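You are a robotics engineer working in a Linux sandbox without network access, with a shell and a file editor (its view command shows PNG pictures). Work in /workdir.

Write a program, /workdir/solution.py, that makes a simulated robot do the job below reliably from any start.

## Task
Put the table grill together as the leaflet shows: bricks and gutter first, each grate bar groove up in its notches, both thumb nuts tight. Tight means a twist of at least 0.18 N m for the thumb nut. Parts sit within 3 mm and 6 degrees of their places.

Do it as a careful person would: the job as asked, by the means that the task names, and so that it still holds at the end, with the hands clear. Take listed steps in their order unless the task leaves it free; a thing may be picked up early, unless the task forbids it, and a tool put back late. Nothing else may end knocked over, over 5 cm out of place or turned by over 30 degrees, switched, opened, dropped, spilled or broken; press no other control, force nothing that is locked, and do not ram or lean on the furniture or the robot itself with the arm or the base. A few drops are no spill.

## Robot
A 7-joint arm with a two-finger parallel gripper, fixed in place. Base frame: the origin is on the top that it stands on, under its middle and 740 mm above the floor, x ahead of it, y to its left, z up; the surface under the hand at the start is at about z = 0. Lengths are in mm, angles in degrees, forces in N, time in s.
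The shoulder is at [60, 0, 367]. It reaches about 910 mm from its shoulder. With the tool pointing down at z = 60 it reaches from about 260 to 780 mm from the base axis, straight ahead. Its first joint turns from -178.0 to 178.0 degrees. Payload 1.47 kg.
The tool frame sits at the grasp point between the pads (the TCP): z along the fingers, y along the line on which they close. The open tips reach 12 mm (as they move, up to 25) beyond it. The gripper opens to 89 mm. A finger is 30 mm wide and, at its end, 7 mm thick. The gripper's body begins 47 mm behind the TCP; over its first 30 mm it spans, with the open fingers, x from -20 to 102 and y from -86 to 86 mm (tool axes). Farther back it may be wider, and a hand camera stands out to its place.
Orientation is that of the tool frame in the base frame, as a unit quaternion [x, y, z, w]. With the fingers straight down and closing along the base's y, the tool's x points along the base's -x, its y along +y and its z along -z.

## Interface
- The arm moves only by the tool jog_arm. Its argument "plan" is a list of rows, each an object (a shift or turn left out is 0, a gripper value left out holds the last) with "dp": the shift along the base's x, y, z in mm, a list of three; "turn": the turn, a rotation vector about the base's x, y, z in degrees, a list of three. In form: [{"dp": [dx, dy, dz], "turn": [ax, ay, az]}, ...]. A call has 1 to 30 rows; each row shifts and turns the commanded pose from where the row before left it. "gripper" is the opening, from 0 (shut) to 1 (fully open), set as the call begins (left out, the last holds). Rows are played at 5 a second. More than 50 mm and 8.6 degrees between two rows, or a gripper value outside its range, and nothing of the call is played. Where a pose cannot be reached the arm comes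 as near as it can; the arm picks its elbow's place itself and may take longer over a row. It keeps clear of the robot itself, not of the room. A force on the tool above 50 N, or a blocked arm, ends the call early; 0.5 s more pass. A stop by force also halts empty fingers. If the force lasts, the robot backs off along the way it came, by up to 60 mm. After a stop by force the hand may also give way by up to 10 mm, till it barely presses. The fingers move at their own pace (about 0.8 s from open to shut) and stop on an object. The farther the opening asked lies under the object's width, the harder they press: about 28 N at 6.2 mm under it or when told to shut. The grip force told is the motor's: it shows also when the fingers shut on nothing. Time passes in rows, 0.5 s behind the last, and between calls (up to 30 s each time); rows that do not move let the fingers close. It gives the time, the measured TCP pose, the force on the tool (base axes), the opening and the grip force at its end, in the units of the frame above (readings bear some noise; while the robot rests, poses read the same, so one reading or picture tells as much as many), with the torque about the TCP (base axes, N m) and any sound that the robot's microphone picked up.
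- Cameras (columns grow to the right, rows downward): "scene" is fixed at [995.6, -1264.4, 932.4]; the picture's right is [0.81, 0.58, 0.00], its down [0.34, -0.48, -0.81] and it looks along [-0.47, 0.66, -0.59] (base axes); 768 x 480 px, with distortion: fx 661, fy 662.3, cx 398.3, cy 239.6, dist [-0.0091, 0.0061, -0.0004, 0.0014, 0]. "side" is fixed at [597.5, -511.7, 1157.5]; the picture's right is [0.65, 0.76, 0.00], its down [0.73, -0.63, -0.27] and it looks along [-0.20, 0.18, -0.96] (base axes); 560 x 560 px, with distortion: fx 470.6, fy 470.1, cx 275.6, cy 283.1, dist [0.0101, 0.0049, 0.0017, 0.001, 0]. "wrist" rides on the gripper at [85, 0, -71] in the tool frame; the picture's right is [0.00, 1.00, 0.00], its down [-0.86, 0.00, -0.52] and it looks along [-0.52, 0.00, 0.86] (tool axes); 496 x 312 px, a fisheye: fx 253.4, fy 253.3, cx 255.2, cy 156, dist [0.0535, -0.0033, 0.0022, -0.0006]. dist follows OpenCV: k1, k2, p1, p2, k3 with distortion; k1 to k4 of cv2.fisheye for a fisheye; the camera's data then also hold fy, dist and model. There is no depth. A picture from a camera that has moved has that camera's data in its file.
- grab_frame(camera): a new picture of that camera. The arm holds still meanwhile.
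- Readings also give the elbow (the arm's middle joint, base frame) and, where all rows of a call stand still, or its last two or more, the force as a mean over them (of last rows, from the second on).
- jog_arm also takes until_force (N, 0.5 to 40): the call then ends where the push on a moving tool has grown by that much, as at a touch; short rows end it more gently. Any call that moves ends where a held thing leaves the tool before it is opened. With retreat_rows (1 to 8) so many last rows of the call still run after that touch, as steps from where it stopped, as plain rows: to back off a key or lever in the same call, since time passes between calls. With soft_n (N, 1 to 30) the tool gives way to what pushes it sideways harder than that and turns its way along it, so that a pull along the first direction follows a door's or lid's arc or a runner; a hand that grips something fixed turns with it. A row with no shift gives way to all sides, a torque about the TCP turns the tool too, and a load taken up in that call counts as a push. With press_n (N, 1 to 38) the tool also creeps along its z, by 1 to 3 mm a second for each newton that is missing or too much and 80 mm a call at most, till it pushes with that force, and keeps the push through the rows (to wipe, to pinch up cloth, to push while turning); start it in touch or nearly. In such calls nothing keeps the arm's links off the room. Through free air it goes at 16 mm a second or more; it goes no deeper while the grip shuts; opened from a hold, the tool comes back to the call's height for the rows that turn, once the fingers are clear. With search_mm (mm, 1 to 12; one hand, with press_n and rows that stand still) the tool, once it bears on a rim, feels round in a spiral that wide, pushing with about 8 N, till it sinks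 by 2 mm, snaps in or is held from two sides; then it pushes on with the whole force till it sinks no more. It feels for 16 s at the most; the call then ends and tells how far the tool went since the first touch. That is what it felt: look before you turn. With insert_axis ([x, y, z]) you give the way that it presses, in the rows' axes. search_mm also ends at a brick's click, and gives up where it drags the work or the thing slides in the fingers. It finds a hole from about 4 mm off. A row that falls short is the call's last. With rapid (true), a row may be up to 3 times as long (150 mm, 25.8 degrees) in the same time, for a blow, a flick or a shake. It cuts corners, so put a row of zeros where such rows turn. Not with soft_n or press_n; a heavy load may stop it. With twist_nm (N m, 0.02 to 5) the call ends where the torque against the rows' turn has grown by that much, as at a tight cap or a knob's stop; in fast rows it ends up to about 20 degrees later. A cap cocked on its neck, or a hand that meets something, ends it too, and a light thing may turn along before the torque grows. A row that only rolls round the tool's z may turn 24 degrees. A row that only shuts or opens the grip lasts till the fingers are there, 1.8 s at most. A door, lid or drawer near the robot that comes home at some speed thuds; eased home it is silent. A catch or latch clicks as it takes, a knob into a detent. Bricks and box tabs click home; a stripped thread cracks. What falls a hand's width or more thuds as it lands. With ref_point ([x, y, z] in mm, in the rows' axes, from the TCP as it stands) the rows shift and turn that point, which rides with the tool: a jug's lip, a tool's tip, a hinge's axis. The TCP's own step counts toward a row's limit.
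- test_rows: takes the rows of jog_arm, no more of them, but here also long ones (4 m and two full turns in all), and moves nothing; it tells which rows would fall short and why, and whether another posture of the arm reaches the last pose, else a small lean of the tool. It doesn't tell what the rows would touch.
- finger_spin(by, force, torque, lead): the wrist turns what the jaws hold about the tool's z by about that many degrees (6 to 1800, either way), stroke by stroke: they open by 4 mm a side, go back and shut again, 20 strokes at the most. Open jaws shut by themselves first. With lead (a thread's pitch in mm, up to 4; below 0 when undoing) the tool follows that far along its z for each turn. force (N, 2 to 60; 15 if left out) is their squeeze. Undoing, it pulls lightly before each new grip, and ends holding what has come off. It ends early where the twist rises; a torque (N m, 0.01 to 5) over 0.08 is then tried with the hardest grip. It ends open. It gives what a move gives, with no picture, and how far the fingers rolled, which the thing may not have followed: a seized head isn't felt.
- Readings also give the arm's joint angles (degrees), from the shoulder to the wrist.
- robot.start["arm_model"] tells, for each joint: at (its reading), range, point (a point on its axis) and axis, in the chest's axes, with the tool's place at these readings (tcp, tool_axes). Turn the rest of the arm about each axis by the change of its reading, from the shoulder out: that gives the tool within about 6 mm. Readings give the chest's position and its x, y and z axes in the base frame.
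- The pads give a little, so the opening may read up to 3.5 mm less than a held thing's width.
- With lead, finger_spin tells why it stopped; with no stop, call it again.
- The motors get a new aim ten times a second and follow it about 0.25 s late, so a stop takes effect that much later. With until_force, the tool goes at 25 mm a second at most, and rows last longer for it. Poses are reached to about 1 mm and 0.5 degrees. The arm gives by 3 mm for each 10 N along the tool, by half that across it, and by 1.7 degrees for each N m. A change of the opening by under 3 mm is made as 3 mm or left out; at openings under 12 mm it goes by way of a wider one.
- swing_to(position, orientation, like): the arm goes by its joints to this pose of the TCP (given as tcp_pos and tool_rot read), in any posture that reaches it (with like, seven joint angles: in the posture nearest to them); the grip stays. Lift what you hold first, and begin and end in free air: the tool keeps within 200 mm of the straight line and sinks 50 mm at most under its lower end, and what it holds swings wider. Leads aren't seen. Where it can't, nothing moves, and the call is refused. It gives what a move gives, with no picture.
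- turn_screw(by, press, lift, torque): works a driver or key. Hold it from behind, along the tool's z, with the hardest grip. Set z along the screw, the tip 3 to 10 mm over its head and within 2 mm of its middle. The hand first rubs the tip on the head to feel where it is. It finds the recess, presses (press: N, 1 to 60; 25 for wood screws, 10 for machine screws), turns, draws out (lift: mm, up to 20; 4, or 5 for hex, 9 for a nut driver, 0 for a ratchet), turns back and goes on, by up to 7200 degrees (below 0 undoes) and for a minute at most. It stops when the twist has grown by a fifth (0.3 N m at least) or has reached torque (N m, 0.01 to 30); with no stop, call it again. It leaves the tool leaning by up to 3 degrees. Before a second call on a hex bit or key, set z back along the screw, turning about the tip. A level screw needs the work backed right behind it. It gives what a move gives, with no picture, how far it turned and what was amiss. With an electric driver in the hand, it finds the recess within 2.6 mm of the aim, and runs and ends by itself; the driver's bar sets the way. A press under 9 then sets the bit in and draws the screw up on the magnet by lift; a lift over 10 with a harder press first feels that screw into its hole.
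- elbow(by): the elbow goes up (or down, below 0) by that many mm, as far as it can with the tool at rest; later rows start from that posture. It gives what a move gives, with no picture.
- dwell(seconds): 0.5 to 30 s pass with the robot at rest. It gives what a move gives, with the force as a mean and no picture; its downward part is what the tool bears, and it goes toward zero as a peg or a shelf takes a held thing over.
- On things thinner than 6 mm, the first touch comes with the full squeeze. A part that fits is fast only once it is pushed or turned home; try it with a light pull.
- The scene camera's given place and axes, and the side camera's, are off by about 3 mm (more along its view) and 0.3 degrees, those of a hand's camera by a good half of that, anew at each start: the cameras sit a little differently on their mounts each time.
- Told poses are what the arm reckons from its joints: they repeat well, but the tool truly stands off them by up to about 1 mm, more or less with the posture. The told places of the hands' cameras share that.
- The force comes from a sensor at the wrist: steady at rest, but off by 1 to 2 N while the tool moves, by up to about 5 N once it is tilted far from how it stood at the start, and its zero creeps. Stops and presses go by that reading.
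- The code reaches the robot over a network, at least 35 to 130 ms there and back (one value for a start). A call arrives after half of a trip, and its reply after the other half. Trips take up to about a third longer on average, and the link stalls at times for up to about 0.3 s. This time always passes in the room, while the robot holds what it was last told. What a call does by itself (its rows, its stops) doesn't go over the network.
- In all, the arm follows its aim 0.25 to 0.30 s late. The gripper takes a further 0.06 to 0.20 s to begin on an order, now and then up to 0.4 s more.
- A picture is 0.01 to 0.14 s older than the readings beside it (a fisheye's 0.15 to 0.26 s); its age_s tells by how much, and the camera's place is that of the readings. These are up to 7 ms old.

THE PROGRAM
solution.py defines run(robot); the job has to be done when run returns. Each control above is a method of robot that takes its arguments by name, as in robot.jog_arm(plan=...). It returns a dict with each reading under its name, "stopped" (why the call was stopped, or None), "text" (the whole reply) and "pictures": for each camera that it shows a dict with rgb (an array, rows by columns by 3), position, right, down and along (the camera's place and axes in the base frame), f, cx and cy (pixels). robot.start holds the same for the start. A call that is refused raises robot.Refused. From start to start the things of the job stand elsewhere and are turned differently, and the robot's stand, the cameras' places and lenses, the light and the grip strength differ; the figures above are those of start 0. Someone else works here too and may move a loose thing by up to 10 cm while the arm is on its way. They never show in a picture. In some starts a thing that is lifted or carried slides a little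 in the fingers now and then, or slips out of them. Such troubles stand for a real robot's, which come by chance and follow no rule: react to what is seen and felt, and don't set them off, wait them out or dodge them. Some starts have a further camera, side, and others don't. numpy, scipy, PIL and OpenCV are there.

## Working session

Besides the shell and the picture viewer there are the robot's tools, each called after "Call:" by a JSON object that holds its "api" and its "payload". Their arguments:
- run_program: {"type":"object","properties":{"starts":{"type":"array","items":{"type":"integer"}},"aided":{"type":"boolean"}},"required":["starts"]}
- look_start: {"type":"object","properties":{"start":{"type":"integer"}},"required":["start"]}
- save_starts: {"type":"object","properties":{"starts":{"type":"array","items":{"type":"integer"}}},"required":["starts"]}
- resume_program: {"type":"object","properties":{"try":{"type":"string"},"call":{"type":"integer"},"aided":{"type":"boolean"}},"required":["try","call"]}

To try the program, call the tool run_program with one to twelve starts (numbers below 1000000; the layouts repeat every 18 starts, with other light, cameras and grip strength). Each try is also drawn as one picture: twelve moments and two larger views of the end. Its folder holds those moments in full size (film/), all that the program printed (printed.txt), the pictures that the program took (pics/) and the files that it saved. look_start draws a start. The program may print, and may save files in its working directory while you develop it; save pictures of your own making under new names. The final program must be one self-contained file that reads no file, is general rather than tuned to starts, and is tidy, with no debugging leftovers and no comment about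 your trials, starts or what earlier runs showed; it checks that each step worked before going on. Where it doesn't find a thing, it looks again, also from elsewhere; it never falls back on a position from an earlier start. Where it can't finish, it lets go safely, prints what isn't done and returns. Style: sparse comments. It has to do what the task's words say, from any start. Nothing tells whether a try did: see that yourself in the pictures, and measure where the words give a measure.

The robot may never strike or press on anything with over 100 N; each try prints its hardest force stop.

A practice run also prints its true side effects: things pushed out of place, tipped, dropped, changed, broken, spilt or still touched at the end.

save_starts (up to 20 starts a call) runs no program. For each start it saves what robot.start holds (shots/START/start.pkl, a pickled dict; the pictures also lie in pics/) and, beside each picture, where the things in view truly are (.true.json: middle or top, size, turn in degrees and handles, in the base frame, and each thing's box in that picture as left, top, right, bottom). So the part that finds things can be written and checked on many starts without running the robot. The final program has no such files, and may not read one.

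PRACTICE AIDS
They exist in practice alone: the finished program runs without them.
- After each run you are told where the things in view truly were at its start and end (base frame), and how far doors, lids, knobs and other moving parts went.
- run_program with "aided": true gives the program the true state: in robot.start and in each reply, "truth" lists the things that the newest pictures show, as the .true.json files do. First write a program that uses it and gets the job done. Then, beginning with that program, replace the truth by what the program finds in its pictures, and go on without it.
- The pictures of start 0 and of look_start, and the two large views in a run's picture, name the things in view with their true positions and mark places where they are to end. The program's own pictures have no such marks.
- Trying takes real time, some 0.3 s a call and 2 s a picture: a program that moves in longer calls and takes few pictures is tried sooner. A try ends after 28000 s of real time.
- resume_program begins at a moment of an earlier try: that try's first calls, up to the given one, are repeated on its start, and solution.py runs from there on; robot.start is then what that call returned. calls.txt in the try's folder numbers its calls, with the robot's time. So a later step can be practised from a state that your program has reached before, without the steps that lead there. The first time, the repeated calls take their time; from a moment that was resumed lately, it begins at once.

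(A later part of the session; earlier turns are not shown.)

Call:
{"api": "run_program", "payload": {"starts": [60,61,62,63,64,65,66,67,68,69], "aided": false}}

```text
start 60: the program ran to its end; ended at 1462 s after 683 calls; force stops 0; side effects: none; picture: runs/045_start60/film.png
truly, at the start (base frame, mm): grill firebox middle [262.0, -315.0, 58.0], turned 88.0 degrees; firebrick middle [463.0, -481.0, 11.0], turned -175.0 degrees; firebrick middle [472.0, -376.0, 11.0], turned 164.0 degrees; firebrick middle [438.0, -289.0, 11.0], turned 179.0 degrees; fat gutter middle [266.0, 88.0, 11.0], turned -174.0 degrees; notched rail middle [294.0, -68.0, 20.0], turned 180.0 degrees; notched rail middle [295.0, -23.0, 20.0], turned 180.0 degrees; wind shield middle [295.0, 23.0, 50.0], turned 180.0 degrees; grate bar middle [453.0, -628.0, 18.0], turned -179.0 degrees; grate bar middle [417.0, -628.0, 18.0], turned -179.0 degrees; grate bar middle [381.0, -629.0, 18.0], turned -179.0 degrees; grate bar middle [345.0, -629.0, 18.0], turned -179.0 degrees; grate bar middle [309.0, -630.0, 18.0], turned -179.0 degrees; grate bar middle [273.0, -630.0, 18.0], turned -179.0 degrees; grate bar middle [238.0, -631.0, 18.0], turned -179.0 degrees; grate bar middle [202.0, -631.0, 18.0], turned -179.0 degrees
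truly, at the end (base frame, mm): grill firebox middle [262.0, -315.0, 58.0], turned 88.0 degrees; firebrick middle [242.0, -315.0, 40.0], turned 89.0 degrees; firebrick middle [240.0, -394.0, 40.0], turned -92.0 degrees; firebrick middle [245.0, -236.0, 40.0], turned 88.0 degrees; fat gutter middle [358.0, -318.0, 57.0], turned 88.0 degrees; notched rail middle [307.0, -317.0, 79.0], turned 88.0 degrees; notched rail middle [217.0, -315.0, 79.0], turned 89.0 degrees; wind shield middle [153.0, -313.0, 109.0], turned 88.0 degrees; grate bar middle [259.0, -421.0, 90.0], turned 88.0 degrees; grate bar middle [261.0, -391.0, 90.0], turned 88.0 degrees; grate bar middle [261.0, -361.0, 90.0], turned 88.0 degrees; grate bar middle [262.0, -330.0, 90.0], turned 88.0 degrees; grate bar middle [263.0, -301.0, 90.0], turned 88.0 degrees; grate bar middle [263.0, -271.0, 90.0], turned -92.0 degrees; grate bar middle [264.0, -241.0, 90.0], turned -92.0 degrees; grate bar middle [265.0, -211.0, 90.0], turned -91.0 degrees
[0, 0, 0, 0, 0, 0, 0]

start 61: the program ran to its end; ended at 3325 s after 1937 calls; force stops 0; side effects: tg bar8 on the floor; picture: runs/045_start61/film.png
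truly, at the start (base frame, mm): grill firebox middle [289.0, -312.0, 58.0], turned 91.0 degrees; firebrick middle [473.0, -453.0, 11.0], turned -178.0 degrees; firebrick middle [475.0, -374.0, 11.0], turned -179.0 degrees; firebrick middle [490.0, -293.0, 11.0], turned 169.0 degrees; fat gutter middle [346.0, 82.0, 11.0], turned -180.0 degrees; notched rail middle [302.0, -90.0, 20.0], turned -176.0 degrees; notched rail middle [299.0, -45.0, 20.0], turned -176.0 degrees; wind shield middle [296.0, 0.0, 50.0], turned -176.0 degrees; grate bar middle [484.0, -639.0, 18.0], turned 180.0 degrees; grate bar middle [448.0, -639.0, 18.0], turned 180.0 degrees; grate bar middle [412.0, -639.0, 18.0], turned 180.0 degrees; grate bar middle [376.0, -639.0, 18.0], turned 180.0 degrees; grate bar middle [340.0, -638.0, 18.0], turned 180.0 degrees; grate bar middle [304.0, -638.0, 18.0], turned 180.0 degrees; grate bar middle [268.0, -638.0, 18.0], turned 180.0 degrees; grate bar middle [232.0, -637.0, 18.0], turned 180.0 degrees
truly, at the end (base frame, mm): grill firebox middle [289.0, -312.0, 58.0], turned 91.0 degrees; firebrick middle [269.0, -313.0, 40.0], turned -89.0 degrees; firebrick middle [270.0, -391.0, 40.0], turned -89.0 degrees; firebrick middle [267.0, -234.0, 40.0], turned 91.0 degrees; fat gutter middle [384.0, -310.0, 57.0], turned -89.0 degrees; notched rail middle [334.0, -312.0, 79.0], turned 91.0 degrees; notched rail middle [243.0, -313.0, 79.0], turned 91.0 degrees; wind shield middle [296.0, 0.0, 50.0], turned -176.0 degrees; grate bar middle [290.0, -417.0, 90.0], turned 92.0 degrees; grate bar middle [289.0, -388.0, 90.0], turned 91.0 degrees; grate bar middle [288.0, -358.0, 90.0], turned 91.0 degrees; grate bar middle [288.0, -328.0, 90.0],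 turned 91.0 degrees; grate bar middle [288.0, -298.0, 90.0], turned 92.0 degrees; grate bar middle [289.0, -267.0, 90.0], turned -88.0 degrees; grate bar middle [288.0, -238.0, 90.0], turned -89.0 degrees; grate bar middle [1019.0, -458.0, -731.0], turned -38.0 degrees
n install
    raise Trouble(f"no {kind.name} was found")
<run_path>.Trouble: no grate bar was found

[0, 0, 0, 1, 1, 2, 2]

start 62: the program ran to its end; ended at 1529 s after 697 calls; force stops 0; side effects: none; picture: runs/045_start62/film.png
truly, at the start (base frame, mm): grill firebox middle [257.0, -318.0, 58.0], turned 87.0 degrees; firebrick middle [444.0, -474.0, 11.0], turned 164.0 degrees; firebrick middle [439.0, -379.0, 11.0], turned 172.0 degrees; firebrick middle [436.0, -287.0, 11.0], turned -174.0 degrees; fat gutter middle [336.0, 101.0, 11.0], turned 180.0 degrees; notched rail middle [311.0, -68.0, 20.0], turned -178.0 degrees; notched rail middle [310.0, -23.0, 20.0], turned -178.0 degrees; wind shield middle [309.0, 23.0, 50.0], turned -178.0 degrees; grate bar middle [444.0, -635.0, 18.0], turned 177.0 degrees; grate bar middle [408.0, -633.0, 18.0], turned 177.0 degrees; grate bar middle [372.0, -631.0, 18.0], turned 177.0 degrees; grate bar middle [336.0, -629.0, 18.0], turned 177.0 degrees; grate bar middle [300.0, -627.0, 18.0], turned 177.0 degrees; grate bar middle [264.0, -626.0, 18.0], turned 177.0 degrees; grate bar middle [228.0, -624.0, 18.0], turned 177.0 degrees; grate bar middle [192.0, -622.0, 18.0], turned 177.0 degrees
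truly, at the end (base frame, mm): grill firebox middle [257.0, -318.0, 58.0], turned 87.0 degrees; firebrick middle [236.0, -317.0, 40.0], turned -93.0 degrees; firebrick middle [232.0, -395.0, 40.0], turned -93.0 degrees; firebrick middle [240.0, -238.0, 40.0], turned -93.0 degrees; fat gutter middle [352.0, -322.0, 57.0], turned 87.0 degrees; notched rail middle [301.0, -320.0, 79.0], turned 87.0 degrees; notched rail middle [212.0, -316.0, 79.0], turned 87.0 degrees; wind shield middle [150.0, -311.0, 109.0], turned 87.0 degrees; grate bar middle [251.0, -423.0, 90.0], turned 87.0 degrees; grate bar middle [253.0, -393.0, 90.0], turned 87.0 degrees; grate bar middle [254.0, -363.0, 90.0], turned 87.0 degrees; grate bar middle [255.0, -333.0, 90.0], turned 87.0 degrees; grate bar middle [257.0, -303.0, 90.0], turned 87.0 degrees; grate bar middle [259.0, -273.0, 90.0], turned -93.0 degrees; grate bar middle [260.0, -243.0, 90.0], turned -93.0 degrees; grate bar middle [262.0, -213.0, 90.0], turned -93.0 degrees
[0, 0, 0, 0, 0, 0, 0]

start 63: the program ran to its end; ended at 1332 s after 617 calls; force stops 0; side effects: none; picture: runs/045_start63/film.png
truly, at the start (base frame, mm): grill firebox middle [267.0, -287.0, 58.0], turned 89.0 degrees; firebrick middle [469.0, -464.0, 11.0], turned -176.0 degrees; firebrick middle [440.0, -389.0, 11.0], turned 178.0 degrees; firebrick middle [477.0, -295.0, 11.0], turned 164.0 degrees; fat gutter middle [297.0, 107.0, 11.0], turned 178.0 degrees; notched rail middle [310.0, -57.0, 20.0], turned -177.0 degrees; notched rail middle [308.0, -12.0, 20.0], turned -177.0 degrees; wind shield middle [306.0, 33.0, 50.0], turned -177.0 degrees; grate bar middle [434.0, -624.0, 18.0], turned 176.0 degrees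; grate bar middle [399.0, -622.0, 18.0], turned 176.0 degrees; grate bar middle [363.0, -620.0, 18.0], turned 176.0 degrees; grate bar middle [327.0, -617.0, 18.0], turned 176.0 degrees; grate bar middle [291.0, -615.0, 18.0], turned 176.0 degrees; grate bar middle [255.0, -613.0, 18.0], turned 176.0 degrees; grate bar middle [219.0, -611.0, 18.0], turned 176.0 degrees; grate bar middle [183.0, -608.0, 18.0], turned 176.0 degrees
truly, at the end (base frame, mm): grill firebox middle [267.0, -287.0, 58.0], turned 89.0 degrees; firebrick middle [247.0, -287.0, 40.0], turned -91.0 degrees; firebrick middle [246.0, -366.0, 40.0], turned -90.0 degrees; firebrick middle [248.0, -208.0, 40.0], turned 89.0 degrees; fat gutter middle [362.0, -288.0, 57.0], turned 90.0 degrees; notched rail middle [312.0, -287.0, 79.0], turned 89.0 degrees; notched rail middle [222.0, -287.0, 79.0], turned 89.0 degrees; wind shield middle [160.0, -286.0, 109.0], turned 90.0 degrees; grate bar middle [265.0, -392.0, 90.0], turned 90.0 degrees; grate bar middle [265.0, -362.0, 90.0], turned 90.0 degrees; grate bar middle [266.0, -332.0, 90.0], turned 90.0 degrees; grate bar middle [266.0, -302.0, 90.0], turned 90.0 degrees; grate bar middle [267.0, -272.0, 90.0], turned 90.0 degrees; grate bar middle [267.0, -242.0, 90.0], turned -90.0 degrees; grate bar middle [268.0, -212.0, 90.0], turned -91.0 degrees; grate bar middle [268.0, -182.0, 90.0], turned -90.0 degrees
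[0, 0, 0, 0, 0, 0, 0]

start 64: the program ran to its end; ended at 1430 s after 649 calls; force stops 0; side effects: none; picture: runs/045_start64/film.png
truly, at the start (base frame, mm): grill firebox middle [330.0, -292.0, 58.0], turned 89.0 degrees; firebrick middle [514.0, -478.0, 11.0], turned -158.0 degrees; firebrick middle [511.0, -387.0, 11.0], turned 172.0 degrees; firebrick middle [524.0, -301.0, 11.0], turned -169.0 degrees; fat gutter middle [349.0, 110.0, 11.0], turned 177.0 degrees; notched rail middle [303.0, -59.0, 20.0], turned 175.0 degrees; notched rail middle [307.0, -14.0, 20.0], turned 175.0 degrees; wind shield middle [311.0, 31.0, 50.0], turned 175.0 degrees; grate bar middle [446.0, -637.0, 18.0], turned 174.0 degrees; grate bar middle [410.0, -633.0, 18.0], turned 174.0 degrees; grate bar middle [374.0, -630.0, 18.0], turned 174.0 degrees; grate bar middle [339.0, -626.0, 18.0], turned 174.0 degrees; grate bar middle [303.0, -622.0, 18.0], turned 174.0 degrees; grate bar middle [267.0, -619.0, 18.0], turned 174.0 degrees; grate bar middle [231.0, -615.0, 18.0], turned 174.0 degrees; grate bar middle [195.0, -612.0, 18.0], turned 174.0 degrees
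truly, at the end (base frame, mm): grill firebox middle [330.0, -292.0, 58.0], turned 89.0 degrees; firebrick middle [565.0, -108.0, 37.0], turned 179.0 degrees; firebrick middle [511.0, -387.0, 11.0], turned 172.0 degrees; firebrick middle [524.0, -301.0, 11.0], turned -169.0 degrees; fat gutter middle [349.0, 110.0, 11.0], turned 177.0 degrees; notched rail middle [303.0, -59.0, 20.0], turned 175.0 degrees; notched rail middle [307.0, -14.0, 20.0], turned 175.0 degrees; wind shield middle [311.0, 31.0, 50.0], turned 175.0 degrees; grate bar middle [446.0, -637.0, 18.0], turned 174.0 degrees; grate bar middle [410.0, -633.0, 18.0], turned 174.0 degrees; grate bar middle [374.0, -630.0, 18.0], turned 174.0 degrees; grate bar middle [339.0, -626.0, 18.0], turned 174.0 degrees; grate bar middle [303.0, -622.0, 18.0], turned 174.0 degrees; grate bar middle [267.0, -619.0, 18.0], turned 174.0 degrees; grate bar middle [231.0, -615.0, 18.0], turned 174.0 degrees; grate bar middle [195.0, -612.0, 18.0], turned 174.0 degrees
t.kind.name} could not be set right")
<run_path>.Trouble: a fallen firebrick could not be set right

[3, 1, 2, 8, 1, 2, 2]

start 65: the program ran to its end; ended at 1121 s after 491 calls; force stops 0; side effects: none; picture: runs/045_start65/film.png
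truly, at the start (base frame, mm): grill firebox middle [248.0, -364.0, 58.0], turned 87.0 degrees; firebrick middle [455.0, -505.0, 11.0], turned -178.0 degrees; firebrick middle [432.0, -425.0, 11.0], turned -171.0 degrees; firebrick middle [470.0, -341.0, 11.0], turned 175.0 degrees; fat gutter middle [346.0, 50.0, 11.0], turned 175.0 degrees; notched rail middle [271.0, -118.0, 20.0], turned -174.0 degrees; notched rail middle [267.0, -74.0, 20.0], turned -174.0 degrees; wind shield middle [262.0, -28.0, 50.0], turned -174.0 degrees; grate bar middle [407.0, -667.0, 18.0], turned -180.0 degrees; grate bar middle [371.0, -667.0, 18.0], turned -180.0 degrees; grate bar middle [335.0, -668.0, 18.0], turned -180.0 degrees; grate bar middle [299.0, -668.0, 18.0], turned -180.0 degrees; grate bar middle [263.0, -668.0, 18.0], turned -180.0 degrees; grate bar middle [227.0, -668.0, 18.0], turned -180.0 degrees; grate bar middle [191.0, -669.0, 18.0], turned -180.0 degrees; grate bar middle [155.0, -669.0, 18.0], turned -180.0 degrees
truly, at the end (base frame, mm): grill firebox middle [248.0, -364.0, 58.0], turned 87.0 degrees; firebrick middle [227.0, -363.0, 40.0], turned 87.0 degrees; firebrick middle [223.0, -442.0, 40.0], turned -93.0 degrees; firebrick middle [232.0, -283.0, 40.0], turned 87.0 degrees; fat gutter middle [343.0, -369.0, 57.0], turned 87.0 degrees; notched rail middle [292.0, -367.0, 79.0], turned 87.0 degrees; notched rail middle [202.0, -361.0, 79.0], turned 87.0 degrees; wind shield middle [141.0, -359.0, 109.0], turned 87.0 degrees; grate bar middle [242.0, -469.0, 90.0], turned 87.0 degrees; grate bar middle [242.0, -439.0, 90.0], turned 87.0 degrees; grate bar middle [244.0, -408.0, 90.0], turned 87.0 degrees; grate bar middle [246.0, -379.0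, 90.0], turned 87.0 degrees; grate bar middle [248.0, -350.0, 90.0], turned 87.0 degrees; grate bar middle [250.0, -319.0, 90.0], turned -93.0 degrees; grate bar middle [252.0, -289.0, 90.0], turned -93.0 degrees; grate bar middle [254.0, -259.0, 90.0], turned -93.0 degrees
[0, 0, 0, 0, 0, 0, 0]

start 66: the program ran to its end; ended at 1099 s after 483 calls; force stops 0; side effects: none; picture: runs/045_start66/film.png
truly, at the start (base frame, mm): grill firebox middle [267.0, -361.0, 58.0], turned 101.0 degrees; firebrick middle [468.0, -519.0, 11.0], turned 177.0 degrees; firebrick middle [474.0, -428.0, 11.0], turned -179.0 degrees; firebrick middle [469.0, -335.0, 11.0], turned -172.0 degrees; fat gutter middle [243.0, 25.0, 11.0], turned 179.0 degrees; notched rail middle [309.0, -122.0, 20.0], turned 174.0 degrees; notched rail middle [314.0, -77.0, 20.0], turned 174.0 degrees; wind shield middle [319.0, -32.0, 50.0], turned 174.0 degrees; grate bar middle [399.0, -674.0, 18.0], turned -175.0 degrees; grate bar middle [364.0, -677.0, 18.0], turned -175.0 degrees; grate bar middle [328.0, -680.0, 18.0], turned -175.0 degrees; grate bar middle [292.0, -683.0, 18.0], turned -175.0 degrees; grate bar middle [256.0, -686.0, 18.0], turned -175.0 degrees; grate bar middle [220.0, -689.0, 18.0], turned -175.0 degrees; grate bar middle [184.0, -692.0, 18.0], turned -175.0 degrees; grate bar middle [148.0, -695.0, 18.0], turned -175.0 degrees
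truly, at the end (base frame, mm): grill firebox middle [267.0, -361.0, 58.0], turned 101.0 degrees; firebrick middle [246.0, -366.0, 40.0], turned 101.0 degrees; firebrick middle [261.0, -442.0, 40.0], turned -79.0 degrees; firebrick middle [232.0, -288.0, 40.0], turned 101.0 degrees; fat gutter middle [361.0, -344.0, 57.0], turned 101.0 degrees; notched rail middle [311.0, -353.0, 79.0], turned 101.0 degrees; notched rail middle [222.0, -370.0, 79.0], turned 101.0 degrees; wind shield middle [162.0, -382.0, 109.0], turned 101.0 degrees; grate bar middle [286.0, -464.0, 90.0], turned 101.0 degrees; grate bar middle [280.0, -435.0, 90.0], turned 101.0 degrees; grate bar middle [275.0, -406.0, 90.0], turned 101.0 degrees; grate bar middle [269.0, -376.0, 90.0], turned 101.0 degrees; grate bar middle [263.0, -347.0, 90.0], turned 101.0 degrees; grate bar middle [258.0, -317.0, 90.0], turned 101.0 degrees; grate bar middle [253.0, -288.0, 90.0], turned -79.0 degrees; grate bar middle [248.0, -258.0, 90.0], turned -79.0 degrees
[0, 0, 0, 0, 0, 0, 0]

start 67: the program ran to its end; ended at 1180 s after 513 calls; force stops 0; side effects: none; picture: runs/045_start67/film.png
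truly, at the start (base frame, mm): grill firebox middle [274.0, -320.0, 58.0], turned 89.0 degrees; firebrick middle [462.0, -479.0, 11.0], turned -173.0 degrees; firebrick middle [486.0, -388.0, 11.0], turned 174.0 degrees; firebrick middle [470.0, -287.0, 11.0], turned -169.0 degrees; fat gutter middle [274.0, 118.0, 11.0], turned 178.0 degrees; notched rail middle [320.0, -79.0, 20.0], turned 171.0 degrees; notched rail middle [327.0, -34.0, 20.0], turned 171.0 degrees; wind shield middle [334.0, 11.0, 50.0], turned 171.0 degrees; grate bar middle [496.0, -637.0, 18.0], turned -179.0 degrees; grate bar middle [460.0, -638.0, 18.0], turned -179.0 degrees; grate bar middle [424.0, -639.0, 18.0], turned -179.0 degrees; grate bar middle [388.0, -640.0, 18.0], turned -179.0 degrees; grate bar middle [352.0, -641.0, 18.0], turned -179.0 degrees; grate bar middle [316.0, -642.0, 18.0], turned -179.0 degrees; grate bar middle [280.0, -643.0, 18.0], turned -179.0 degrees; grate bar middle [244.0, -644.0, 18.0], turned -179.0 degrees
truly, at the end (base frame, mm): grill firebox middle [274.0, -320.0, 58.0], turned 89.0 degrees; firebrick middle [253.0, -320.0, 40.0], turned -91.0 degrees; firebrick middle [252.0, -397.0, 40.0], turned -91.0 degrees; firebrick middle [255.0, -241.0, 40.0], turned 89.0 degrees; fat gutter middle [370.0, -322.0, 57.0], turned -91.0 degrees; notched rail middle [319.0, -321.0, 79.0], turned 89.0 degrees; notched rail middle [229.0, -318.0, 79.0], turned 89.0 degrees; wind shield middle [165.0, -318.0, 109.0], turned 89.0 degrees; grate bar middle [271.0, -425.0, 90.0], turned 89.0 degrees; grate bar middle [271.0, -395.0, 90.0], turned 89.0 degrees; grate bar middle [272.0, -364.0, 90.0], turned 89.0 degrees; grate bar middle [273.0, -335.0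, 90.0], turned 89.0 degrees; grate bar middle [274.0, -305.0, 90.0], turned 89.0 degrees; grate bar middle [276.0, -275.0, 90.0], turned -91.0 degrees; grate bar middle [276.0, -245.0, 90.0], turned -91.0 degrees; grate bar middle [277.0, -215.0, 90.0], turned -91.0 degrees
[0, 0, 0, 0, 0, 0, 0]

start 68: the program ran to its end; ended at 2602 s after 1591 calls; force stops 0; side effects: none; picture: runs/045_start68/film.png
truly, at the start (base frame, mm): grill firebox middle [278.0, -290.0, 58.0], turned 88.0 degrees; firebrick middle [492.0, -469.0, 11.0], turned 177.0 degrees; firebrick middle [483.0, -368.0, 11.0], turned -177.0 degrees; firebrick middle [461.0, -290.0, 11.0], turned -175.0 degrees; fat gutter middle [281.0, 89.0, 11.0], turned -179.0 degrees; notched rail middle [267.0, -59.0, 20.0], turned 177.0 degrees; notched rail middle [269.0, -14.0, 20.0], turned 177.0 degrees; wind shield middle [271.0, 32.0, 50.0], turned 177.0 degrees; grate bar middle [397.0, -586.0, 18.0], turned -176.0 degrees; grate bar middle [361.0, -588.0, 18.0], turned -176.0 degrees; grate bar middle [325.0, -591.0, 18.0], turned -176.0 degrees; grate bar middle [289.0, -593.0, 18.0], turned -176.0 degrees; grate bar middle [253.0, -596.0, 18.0], turned -176.0 degrees; grate bar middle [217.0, -598.0, 18.0], turned -176.0 degrees; grate bar middle [181.0, -601.0, 18.0], turned -176.0 degrees; grate bar middle [145.0, -603.0, 18.0], turned -176.0 degrees
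truly, at the end (base frame, mm): grill firebox middle [278.0, -290.0, 58.0], turned 88.0 degrees; firebrick middle [257.0, -290.0, 40.0], turned 88.0 degrees; firebrick middle [255.0, -369.0, 40.0], turned -92.0 degrees; firebrick middle [259.0, -212.0, 40.0], turned -92.0 degrees; fat gutter middle [374.0, -294.0, 57.0], turned -92.0 degrees; notched rail middle [323.0, -292.0, 79.0], turned 88.0 degrees; notched rail middle [232.0, -289.0, 79.0], turned 88.0 degrees; wind shield middle [171.0, -288.0, 109.0], turned 88.0 degrees; grate bar middle [276.0, -396.0, 90.0], turned 88.0 degrees; grate bar middle [274.0, -366.0, 90.0], turned 88.0 degrees; grate bar middle [275.0, -336.0, 90.0], turned -92.0 degrees; grate bar middle [276.0, -306.0, 90.0], turned -92.0 degrees; grate bar middle [277.0, -276.0, 90.0], turned -92.0 degrees; grate bar middle [278.0, -246.0, 90.0], turned -92.0 degrees; grate bar middle [280.0, -216.0, 90.0], turned -92.0 degrees; grate bar middle [280.0, -186.0, 90.0], turned -92.0 degrees
[0, 0, 0, 0, 0, 0, 0]

start 69: the program ran to its end; ended at 1266 s after 592 calls; force stops 0; side effects: none; picture: runs/045_start69/film.png
truly, at the start (base frame, mm): grill firebox middle [255.0, -345.0, 58.0], turned 89.0 degrees; firebrick middle [458.0, -508.0, 11.0], turned 178.0 degrees; firebrick middle [491.0, -425.0, 11.0], turned -172.0 degrees; firebrick middle [436.0, -343.0, 11.0], turned 166.0 degrees; fat gutter middle [345.0, 49.0, 11.0], turned -178.0 degrees; notched rail middle [303.0, -113.0, 20.0], turned -177.0 degrees; notched rail middle [300.0, -68.0, 20.0], turned -177.0 degrees; wind shield middle [298.0, -22.0, 50.0], turned -177.0 degrees; grate bar middle [428.0, -695.0, 18.0], turned 169.0 degrees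; grate bar middle [392.0, -688.0, 18.0], turned 169.0 degrees; grate bar middle [357.0, -681.0, 18.0], turned 169.0 degrees; grate bar middle [322.0, -674.0, 18.0], turned 169.0 degrees; grate bar middle [286.0, -667.0, 18.0], turned 169.0 degrees; grate bar middle [251.0, -661.0, 18.0], turned 169.0 degrees; grate bar middle [216.0, -654.0, 18.0], turned 169.0 degrees; grate bar middle [180.0, -647.0, 18.0], turned 169.0 degrees
truly, at the end (base frame, mm): grill firebox middle [255.0, -345.0, 58.0], turned 89.0 degrees; firebrick middle [234.0, -345.0, 40.0], turned 89.0 degrees; firebrick middle [233.0, -423.0, 40.0], turned -92.0 degrees; firebrick middle [237.0, -267.0, 40.0], turned 89.0 degrees; fat gutter middle [352.0, -348.0, 57.0], turned 89.0 degrees; notched rail middle [299.0, -347.0, 79.0], turned 89.0 degrees; notched rail middle [210.0, -344.0, 79.0], turned 88.0 degrees; wind shield middle [148.0, -343.0, 109.0], turned 89.0 degrees; grate bar middle [252.0, -451.0, 90.0], turned 88.0 degrees; grate bar middle [253.0, -421.0, 90.0], turned 88.0 degrees; grate bar middle [254.0, -391.0, 90.0], turned 88.0 degrees; grate bar middle [255.0, -361.0, 90.0], turned 88.0 degrees; grate bar middle [255.0, -331.0, 90.0], turned 88.0 degrees; grate bar middle [256.0, -301.0, 90.0], turned 89.0 degrees; grate bar middle [256.0, -271.0, 90.0], turned -92.0 degrees; grate bar middle [257.0, -241.0, 90.0], turned -92.0 degrees
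[0, 0, 0, 0, 0, 0, 0]
```

```bash
cd /workdir && python dr.py 045 && grep -l leant runs/045*/log.txt; grep -c 'rose to the torque' runs/045*/log.txt; grep -h 'hardest press' runs/045*/log.txt | grep -o 'so far=[0-9]* N' | sort | uniq -c
```

```text
045_start60
  ok  <slip> 36:firebrick REF REF S(280,-310,64,t81) S T S(450,-207,27,t90) T S(450,-206,11,t0)
  ok  <slip> 291:bar S(450,-630,19,t10)
  ok  <slip> 381:bar S(344,-634,19,t9)
  ok  <slip> 517:shield S(295,23,52,t3)
  ok  <slip> 589:handle REF REF S(478,66,12,t0)
045_start61
  ok  <slip> 525:bar S(338,-636,20,t1)
  XX  <slip> 784:bar S(147,-638,8,t180) S T S(474,-286,8,t180) T t s*4 REF REF s*3 957:bar s*7 1043:bar s*7 1129:bar s*7 1230:bar s*9 S(119,-566,10,t85) s 1365:bar s*9 S s 1500:bar S s*9 S s 1642:bar s*4 S s*7 1788:bar s*5 S s*6 END <run_path>.Trouble: no grate bar was found
045_start62
  ok  <slip> 36:firebrick S(214,-294,64,t89) S T S(431,-485,11,t0)
  ok  <slip> 148:firebrick S(278,-251,61,t83) T S(406,-301,27,t90) T S(405,-345,11,t0)
045_start63
  ok  <slip> 59:firebrick S(420,-275,22,t28) S T S(416,-354,11,t0) T S(451,-398,11,t0)
  ok  <slip> 476:handle S(504,-121,12,t0) <slip> 497:handle S
045_start64
  XX  37:firebrick S(533,-558,11,t0) T D S(565,-108,37,t90) REF T D S(564,-108,37,t90) t S REF T D S(563,-108,37,t90) REF T D S(564,-107,37,t90) REF T D S(549,-52,37,t90) T D S(564,-108,37,t90) REF T D S(563,-107,37,t90) REF T D S(563,-107,37,t90) REF T D S(564,-107,37,t90) REF T D S(564,-107,37,t90) REF T D S(565,-108,37,t90) REF T D S(564,-108,37,t90) REF T D S(565,-107,37,t90) REF T D END <run_path>.Trouble: a fallen firebrick could not be set right
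045_start65

045_start66

045_start67

045_start68
  ok  <slip> 96:firebrick S(260,-206,40,t0)
  ok  147:gutter S(229,121,11,t0) S L!
  ok  <slip> 1422:shield S(277,36,52,t6)
045_start69
  ok  <slip> D D D
failed, ok [2, 14]
runs/045_start60/log.txt:4
runs/045_start61/log.txt:0
runs/045_start62/log.txt:4
runs/045_start63/log.txt:4
runs/045_start64/log.txt:0
runs/045_start65/log.txt:4
runs/045_start66/log.txt:4
runs/045_start67/log.txt:4
runs/045_start68/log.txt:4
runs/045_start69/log.txt:4
```

```bash
cd /workdir && grep -v 'LOOK\|settle\|discover\|  search' runs/045_start64/log.txt | sed -n '/PREPARED/,$p' | cut -c1-170 | sed 's/ M=\[[^]]*\]//' | head -110
```

```text
PREPARED call 24 [ 0.51 -1.75 -0.06 -0.39 -0.16  0.26] [0, 0, 0, 0, 0, 0, 0]
  plan firebrick grip 1 take psi -158 give psi -91
    #25 t=42.8 jog_arm 3 {'gripper': 0.7432432432432433} p=[389.9, -556.6, 208.9] w=66.1/0.1 F=[0.2, -0.3, -0.3] 
    #26 t=44.9 swing_to 0 {} p=[514.2, -477.4, 191.8] w=66.1/0.1 F=[-0.1, 0.2, -0.1] J=[-47  45   0  73   0  61 112] 
    #27 t=45.9 jog_arm 2 {} p=[514.1, -477.5, 191.8] w=66.1/0.1 F=[-0.1, 0.2, 0.0] 
  refine firebrick share 0.98 change [-0.29  1.04 -0.    0.   -0.   -0.07] at [ 514.54 -478.35   -0.  ] -158.40
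    #29 t=51.7 jog_arm 26 {'until_force': 8} p=[514.1, -478.0, 66.6] w=66.1/0.0 F=[0.0, 0.1, 0.2] 
    #30 t=52.7 jog_arm 2 {} p=[514.0, -477.9, 66.7] w=66.1/0.1 F=[0.1, 0.0, -0.2] 
  refine firebrick share 0.13 change [ 0.  0.  0. -0. -0. -0.] at [ 514.54 -478.35   -0.  ] -158.40
  THERE firebrick False
    #32 t=54.0 jog_arm 3 {'gripper': 0.7432432432432433} p=[514.0, -477.9, 66.7] w=66.1/0.0 F=[0.0, 0.1, -0.2] 
    #33 t=55.6 jog_arm 5 {} p=[513.9, -477.0, 191.8] w=66.1/0.0 F=[0.2, 0.3, 0.1] 
  HELD False
  plan firebrick grip 1 take psi -158 give psi -91
    #34 t=56.9 jog_arm 3 {'gripper': 0.7432432432432433} p=[514.0, -477.3, 191.8] w=66.1/0.0 F=[0.1, 0.1, 0.0] 
    #35 t=57.7 swing_to 0 {} p=[514.6, -477.9, 191.8] w=66.1/0.0 F=[0.3, 0.1, 0.1] J=[-46  46   0  73   0  62 112] 
    #36 t=58.7 jog_arm 2 {} p=[514.6, -477.9, 191.7] w=66.1/0.1 F=[0.2, 0.2, -0.1] 
  refine firebrick share 0.94 change [-1.24  0.01 -0.   -0.   -0.   -1.05] at [ 533.72 -557.99   -0.  ] -163.20
  plan firebrick None
FELL 37 firebrick from [ 534. -558.   -0.]
    #38 t=61.0 jog_arm 3 {'gripper': 0.13513513513513514} p=[514.6, -477.9, 191.7] w=11.8/0.0 F=[0.1, 0.2, 0.1] 
    #39 t=62.3 swing_to 0 {} p=[549.9, -428.3, 203.0] w=11.8/0.1 F=[0.6, 0.5, 0.3] J=[-34  57   0  52 -18  84 128] 
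    #40 t=63.2 jog_arm 2 {} p=[549.1, -428.5, 202.2] w=11.8/0.1 F=[0.4, 0.5, 0.0] 
    #42 t=67.2 swing_to 0 {} p=[425.9, -651.4, 213.9] w=11.8/0.1 F=[-0.2, 0.0, -0.5] J=[-62  59   0  50   6  61 -26] 
    #43 t=68.2 jog_arm 2 {} p=[426.2, -651.2, 213.9] w=11.8/0.1 F=[-0.1, -0.1, -0.5] 
    #45 t=69.9 swing_to 0 {} p=[490.3, -523.3, 204.1] w=11.8/0.1 F=[-0.6, -0.4, -0.4] J=[-52  36   1  95   8  30 -19] 
    #46 t=70.9 jog_arm 2 {} p=[490.3, -523.4, 204.1] w=11.8/0.0 F=[-0.4, -0.3, -0.1] 
SIGHT firebrick True [41, 44, 47] [ 533.4 -557.7   11. ] h -163 tilt 0 y_z 0.00 true None
SETTLED False False
  plan firebrick None
  plan firebrick grip 2 take psi 17 give psi -1
    #48 t=84.1 jog_arm 3 {'gripper': np.float64(0.8558558558558559)} p=[490.3, -523.3, 204.0] w=76.0/0.0 F=[-0.5, -0.4, -0.2] 
    #49 t=86.6 swing_to 0 {} p=[528.9, -559.0, 185.0] w=76.0/0.0 F=[-1.8, -1.1, 0.0] J=[ -64   58    3   63   56   62 -109] 
    #50 t=92.8 jog_arm 28 {'until_force': 8} p=[506.3, -564.7, 50.7] w=76.0/0.1 F=[-1.5, -1.0, 0.2] 
    #51 t=93.7 jog_arm 2 {} p=[506.3, -564.6, 50.9] w=76.0/0.0 F=[-1.6, -0.9, 0.2] 
  refine firebrick share 0.74 change [-0.   -0.54 -0.    0.   -0.   -0.08] at [ 533.2  -557.21   22.  ] -163.16
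    #53 t=94.6 jog_arm 1 {'until_force': 5} p=[506.3, -564.6, 50.8] w=76.0/0.0 F=[-1.5, -1.0, 0.3] 
    #54 t=97.4 jog_arm 11 {'until_force': 5} p=[528.1, -557.6, 31.4] w=76.0/0.1 F=[-1.6, -1.0, 0.0] 
    #55 t=99.0 jog_arm 3 {'gripper': 0.0} p=[527.9, -557.8, 31.3] w=54.0/22.3 F=[-1.8, -0.4, 0.8] 
    #56 t=101.2 jog_arm 8 {'until_force': 9} p=[527.3, -557.6, 70.4] w=54.0/21.2 F=[-1.5, -0.9, -1.6] 
    #57 t=106.6 jog_arm 24 {'until_force': 9} p=[528.0, -557.4, 185.9] w=54.0/22.2 F=[-1.7, -1.3, -1.7] 
    #58 t=107.3 jog_arm 1 {} p=[528.2, -557.3, 185.7] w=54.0/22.1 F=[-1.5, -1.1, -1.6] 
  HELD True
    #59 t=110.8 swing_to 0 {} p=[585.1, -137.8, 197.7] w=54.0/21.5 F=[1.1, 0.7, -1.2] J=[-11  65  -2  39  -6 115 -11] 
    #60 t=112.3 jog_arm 4 {} p=[584.5, -138.1, 76.9] w=54.0/21.7 F=[0.9, 0.8, -1.4] J=[-11  75  -2  41  -6 104 -10] 
    #61 t=113.9 jog_arm 5 {'until_force': 2} p=[584.9, -138.0, 64.3] w=54.0/21.9 F=[0.9, 0.9, -1.2] J=[-11  77  -2  38  -6 104 -10] 
    #62 t=120.5 jog_arm 30 {'until_force': 1.5} p=[585.1, -138.3, 42.6] w=54.0/21.8 F=[0.3, 0.9, 0.8] J=[-11  82  -2  34  -6 104 -10] stopped in row
  TRY uvz [-0.35 -0.39  0.26] rot [0.14 0.19 0.06] F [ 0.91 -0.28  0.8 ] M [0.04 0.11 0.04]
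  LOWER True 1
    #63 t=122.0 jog_arm 6 {'until_force': 3} p=[585.2, -138.3, 42.6] w=54.0/21.9 F=[0.5, 0.8, 1.1] J=[-11  82  -2  34  -6 104 -10] stopped in row 5:
    #64 t=123.6 jog_arm 3 {'gripper': np.float64(0.8558558558558559)} p=[585.2, -138.3, 42.6] w=76.4/0.1 F=[0.9, 0.7, 0.5] J=[-11  82  -2  34  -6 10
    #65 t=124.9 jog_arm 3 {} p=[584.9, -138.1, 68.7] w=76.4/0.1 F=[0.9, 0.7, 0.8] J=[-11  76  -2  39  -6 104 -10] 
    #66 t=126.5 jog_arm 5 {} p=[584.6, -138.2, 196.7] w=76.4/0.0 F=[0.8, 0.8, 0.1] J=[-11  65  -2  39  -6 115 -11] 
PUT BACK
TRANSFER True [ 564.4 -137.5   37.1] h -142 tilt 90 y_z 0.00
  plan firebrick None
    #67 t=130.5 jog_arm 3 {'gripper': np.float64(0.42792792792792794)} p=[584.6, -138.3, 197.0] w=38.4/0.0 F=[0.9, 0.9, 0.4] J=[-11  65  -2  39  -6 1
    #68 t=133.1 swing_to 0 {} p=[564.3, -137.1, 275.6] w=38.4/0.1 F=[0.0, 0.2, -0.1] J=[ -16   13    1  110    0   57 -104] 
    #69 t=139.7 jog_arm 30 {'until_force': 8} p=[563.9, -137.2, 125.1] w=38.4/0.1 F=[0.2, 0.3, 0.1] J=[ -16   28    1  116   -1   36 -103] 
    #70 t=140.5 jog_arm 1 {'until_force': 8} p=[564.5, -137.4, 119.7] w=38.4/0.2 F=[0.1, 0.2, 0.0] J=[ -16   28    1  116   -1   36 -103] 
    #71 t=143.4 jog_arm 12 {'until_force': 5} p=[564.1, -137.0, 85.3] w=38.4/0.1 F=[0.2, 0.3, 0.1] J=[ -16   33    1  116   -1   31 -103] 
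    #72 t=145.2 jog_arm 3 {'gripper': 0.0} p=[564.2, -136.9, 85.4] w=22.0/21.9 F=[0.3, -0.1, 0.4] J=[ -16   33    1  116   -1   31 -103] 
    #73 t=148.2 jog_arm 11 {'until_force': 8} p=[564.7, -107.5, 85.7] w=22.0/22.7 F=[0.2, 0.1, 0.0] J=[ -14   32    1  118   -2   31 -100] 
    #74 t=149.8 jog_arm 3 {'gripper': np.float64(0.42792792792792794)} p=[564.7, -107.5, 85.7] w=37.6/0.1 F=[0.3, 0.0, -0.1] J=[ -14   32    1  118   
    #75 t=150.7 jog_arm 2 {} p=[564.3, -107.7, 120.7] w=37.6/0.0 F=[0.0, 0.4, 0.0] J=[ -14   27    2  118   -2   35 -100] 
    #76 t=152.5 jog_arm 6 {} p=[563.8, -137.4, 275.3] w=37.6/0.1 F=[0.1, 0.3, -0.2] J=[ -17   13    2  110    0   57 -104] 
DRAWN firebrick
    #77 t=154.1 jog_arm 3 {'gripper': 0.13513513513513514} p=[564.0, -137.4, 275.5] w=11.8/0.1 F=[0.1, 0.3, 0.0] J=[ -17   13    2  110    0   57 -10
    #78 t=155.3 swing_to 0 {} p=[492.0, -100.0, 227.2] w=11.8/0.0 F=[-0.2, 0.4, -0.1] J=[ -28    3   15  131    1   46 -103] 
    #79 t=156.3 jog_arm 2 {} p=[492.0, -100.1, 227.2] w=11.8/0.0 F=[0.1, 0.2, 0.0] J=[ -28    3   15  131    1   46 -103] 
    #81 t=158.5 swing_to 0 {} p=[635.6, -220.2, 191.0] w=11.8/0.0 F=[-0.3, 0.3, 0.6] J=[ -34   56    2   59   30   88 -129] 
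    #82 t=159.5 jog_arm 2 {} p=[635.6, -220.0, 191.4] w=11.8/0.0 F=[-0.2, 0.4, 0.7] 
    #84 t=161.2 swing_to 0 {} p=[563.2, -162.7, 205.2] w=11.8/0.1 F=[0.0, 0.5, 0.6] J=[ -25   25    0  104   21   60 -126] 
    #85 t=162.2 jog_arm 2 {} p=[563.4, -162.9, 204.8] w=11.8/0.0 F=[0.0, 0.5, 0.4] J=[ -25   25    0  104   21   61 -126] 
SIGHT firebrick True [80, 83, 86] [ 564.9 -108.3   37. ] h 0 tilt 90 y_z 0.00 true None
SETTLED False False
  plan firebrick None
  plan firebrick grip 0 take psi 179 give psi -1
    #87 t=172.3 jog_arm 3 {'gripper': np.float64(0.8558558558558559)} p=[563.4, -162.9, 204.7] w=75.6/0.0 F=[0.0, 0.5, 0.4] J=[ -25   25    0  104 
    #88 t=176.3 swing_to 0 {} p=[545.9, -108.1, 196.7] w=75.6/0.1 F=[-0.8, -1.0, -0.4] J=[-24  11  16 132 131   3  41] 
    #89 t=182.3 jog_arm 27 {'until_force': 8} p=[527.0, -108.0, 64.7] w=75.6/0.1 F=[-1.0, -1.0, -0.2] J=[-12  29  -2 132 156  22  13] 
    #90 t=183.3 jog_arm 2 {} p=[526.9, -108.0, 64.9] w=75.6/0.0 F=[-1.0, -1.2, -0.2] J=[-12  29  -2 132 156  22  13] 
  refine firebrick share 0.84 change [-0.   -0.32 -0.    0.   -0.   -0.29] at [ 553.89 -108.44   37.  ] -90.59
    #92 t=184.2 jog_arm 1 {'until_force': 5} p=[526.9, -108.0, 64.8] w=75.6/0.1 F=[-1.0, -1.1, 0.1] J=[-12  29  -2 132 156  22  13] 
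    #93 t=186.8 jog_arm 10 {'until_force': 5} p=[546.5, -108.5, 42.2] w=75.6/0.0 F=[-0.9, -0.9, -0.2] J=[-13  35  -1 126 157  22  12] 
    #94 t=188.3 jog_arm 3 {'gripper': 0.0} p=[546.0, -108.8, 42.1] w=54.0/21.8 F=[-1.1, -1.1, 0.0] J=[-13  35  -1 126 157  22  12] 
    #95 t=190.5 jog_arm 8 {'until_force': 9} p=[545.7, -108.4, 81.1] w=54.0/21.8 F=[-1.0, -0.9, -1.9] J=[-14  28   1 128 154  18  15] 
    #96 t=195.9 jog_arm 24 {'until_force': 9} p=[545.6, -108.8, 197.3] w=54.0/22.6 F=[-0.9, -1.1, -1.7] J=[-24  11  16 132 130   3  42] 
    #97 t=196.7 jog_arm 1 {} p=[545.8, -108.6, 197.3] w=54.0/21.4 F=[-0.9, -1.0, -1.9] J=[-24  11  16 132 130   3  42] 
  HELD True
REFUSED 98 swing_to [ 583. -138.  197.] [-11.  64.  -0.  41.  -7. 114. -11.] it found no way there; nothing moved
    #99 t=198.3 swing_to 0 {} p=[719.1, -42.6, 278.7] w=54.0/22.0 F=[-1.8, -1.1, -1.6] J=[-21  24  12 110  96  31  28] 
    #100 t=199.9 swing_to 0 {} p=[740.5, 25.6, 282.3] w=54.0/21.5 F=[-1.2, -0.3, -0.5] J=[-18  37   8  87  62  59  16] 
    #101 t=201.3 swing_to 0 {} p=[669.5, -8.0, 237.2] w=54.0/22.5 F=[0.0, 0.6, -1.1] J=[-14  50   3  62  28  89   3] 
    #102 t=202.9 swing_to 0 {} p=[583.1, -138.0, 196.2] w=54.0/21.5 F=[1.2, 0.8, -0.8] J=[-11  64   0  40  -7 115 -11] 
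    #103 t=204.4 jog_arm 4 {} p=[582.1, -137.6, 76.7] w=54.0/21.7 F=[0.8, 0.7, -1.5] J=[-11  74   0  43  -7 103 -10] 
    #104 t=206.0 jog_arm 5 {'until_force': 2} p=[583.6, -137.7, 64.7] w=54.0/21.9 F=[1.2, 0.9, -1.1] J=[-11  76   0  40  -7 103 -10] 
    #105 t=212.7 jog_arm 30 {'until_force': 1.5} p=[583.9, -138.1, 42.2] w=54.0/21.8 F=[1.0, 0.6, 0.3] J=[-11  81   0  36  -7 103 -10] stopped in ro
  TRY uvz [-0.17 -0.61  0.01] rot [0.14 0.04 0.13] F [ 0.62 -0.99  0.3 ] M [0.05 0.04 0.05]
  LOWER True 1
    #106 t=214.1 jog_arm 6 {'until_force': 3} p=[583.9, -138.2, 42.2] w=54.0/21.9 F=[1.2, 0.6, 0.7] J=[-11  81   0  36  -7 103 -10] stopped in row 4
    #107 t=215.7 jog_arm 3 {'gripper': np.float64(0.8558558558558559)} p=[583.9, -138.1, 42.2] w=76.4/0.0 F=[1.0, 0.6, 0.5] J=[-11  81   0  36  -7 1
    #108 t=216.9 jog_arm 3 {} p=[583.2, -138.0, 67.4] w=76.4/0.0 F=[0.7, 0.7, 0.3] J=[-11  76   0  41  -7 103 -10] 
    #109 t=218.5 jog_arm 5 {} p=[582.9, -137.8, 197.0] w=76.4/0.1 F=[1.0, 0.7, 0.3] J=[-11  64  -1  41  -7 114 -11] 
PUT BACK
TRANSFER True [ 564.4 -137.5   37.1] h 38 tilt 90 y_z -0.00
  plan firebrick None
    #110 t=222.2 jog_arm 3 {'gripper': np.float64(0.42792792792792794)} p=[582.9, -138.0, 197.1] w=38.4/0.1 F=[0.9, 0.8, 0.6] J=[-11  64  -1  40  -7 
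    #111 t=224.7 swing_to 0 {} p=[564.3, -137.4, 275.1] w=38.4/0.1 F=[0.3, 0.3, 0.3] J=[-14  13  -2 109   0  58  76] 
    #112 t=231.3 jog_arm 30 {'until_force': 8} p=[564.5, -137.6, 125.5] w=38.4/0.0 F=[0.4, 0.3, -0.1] J=[-14  28  -2 116   1  37  75] 
```

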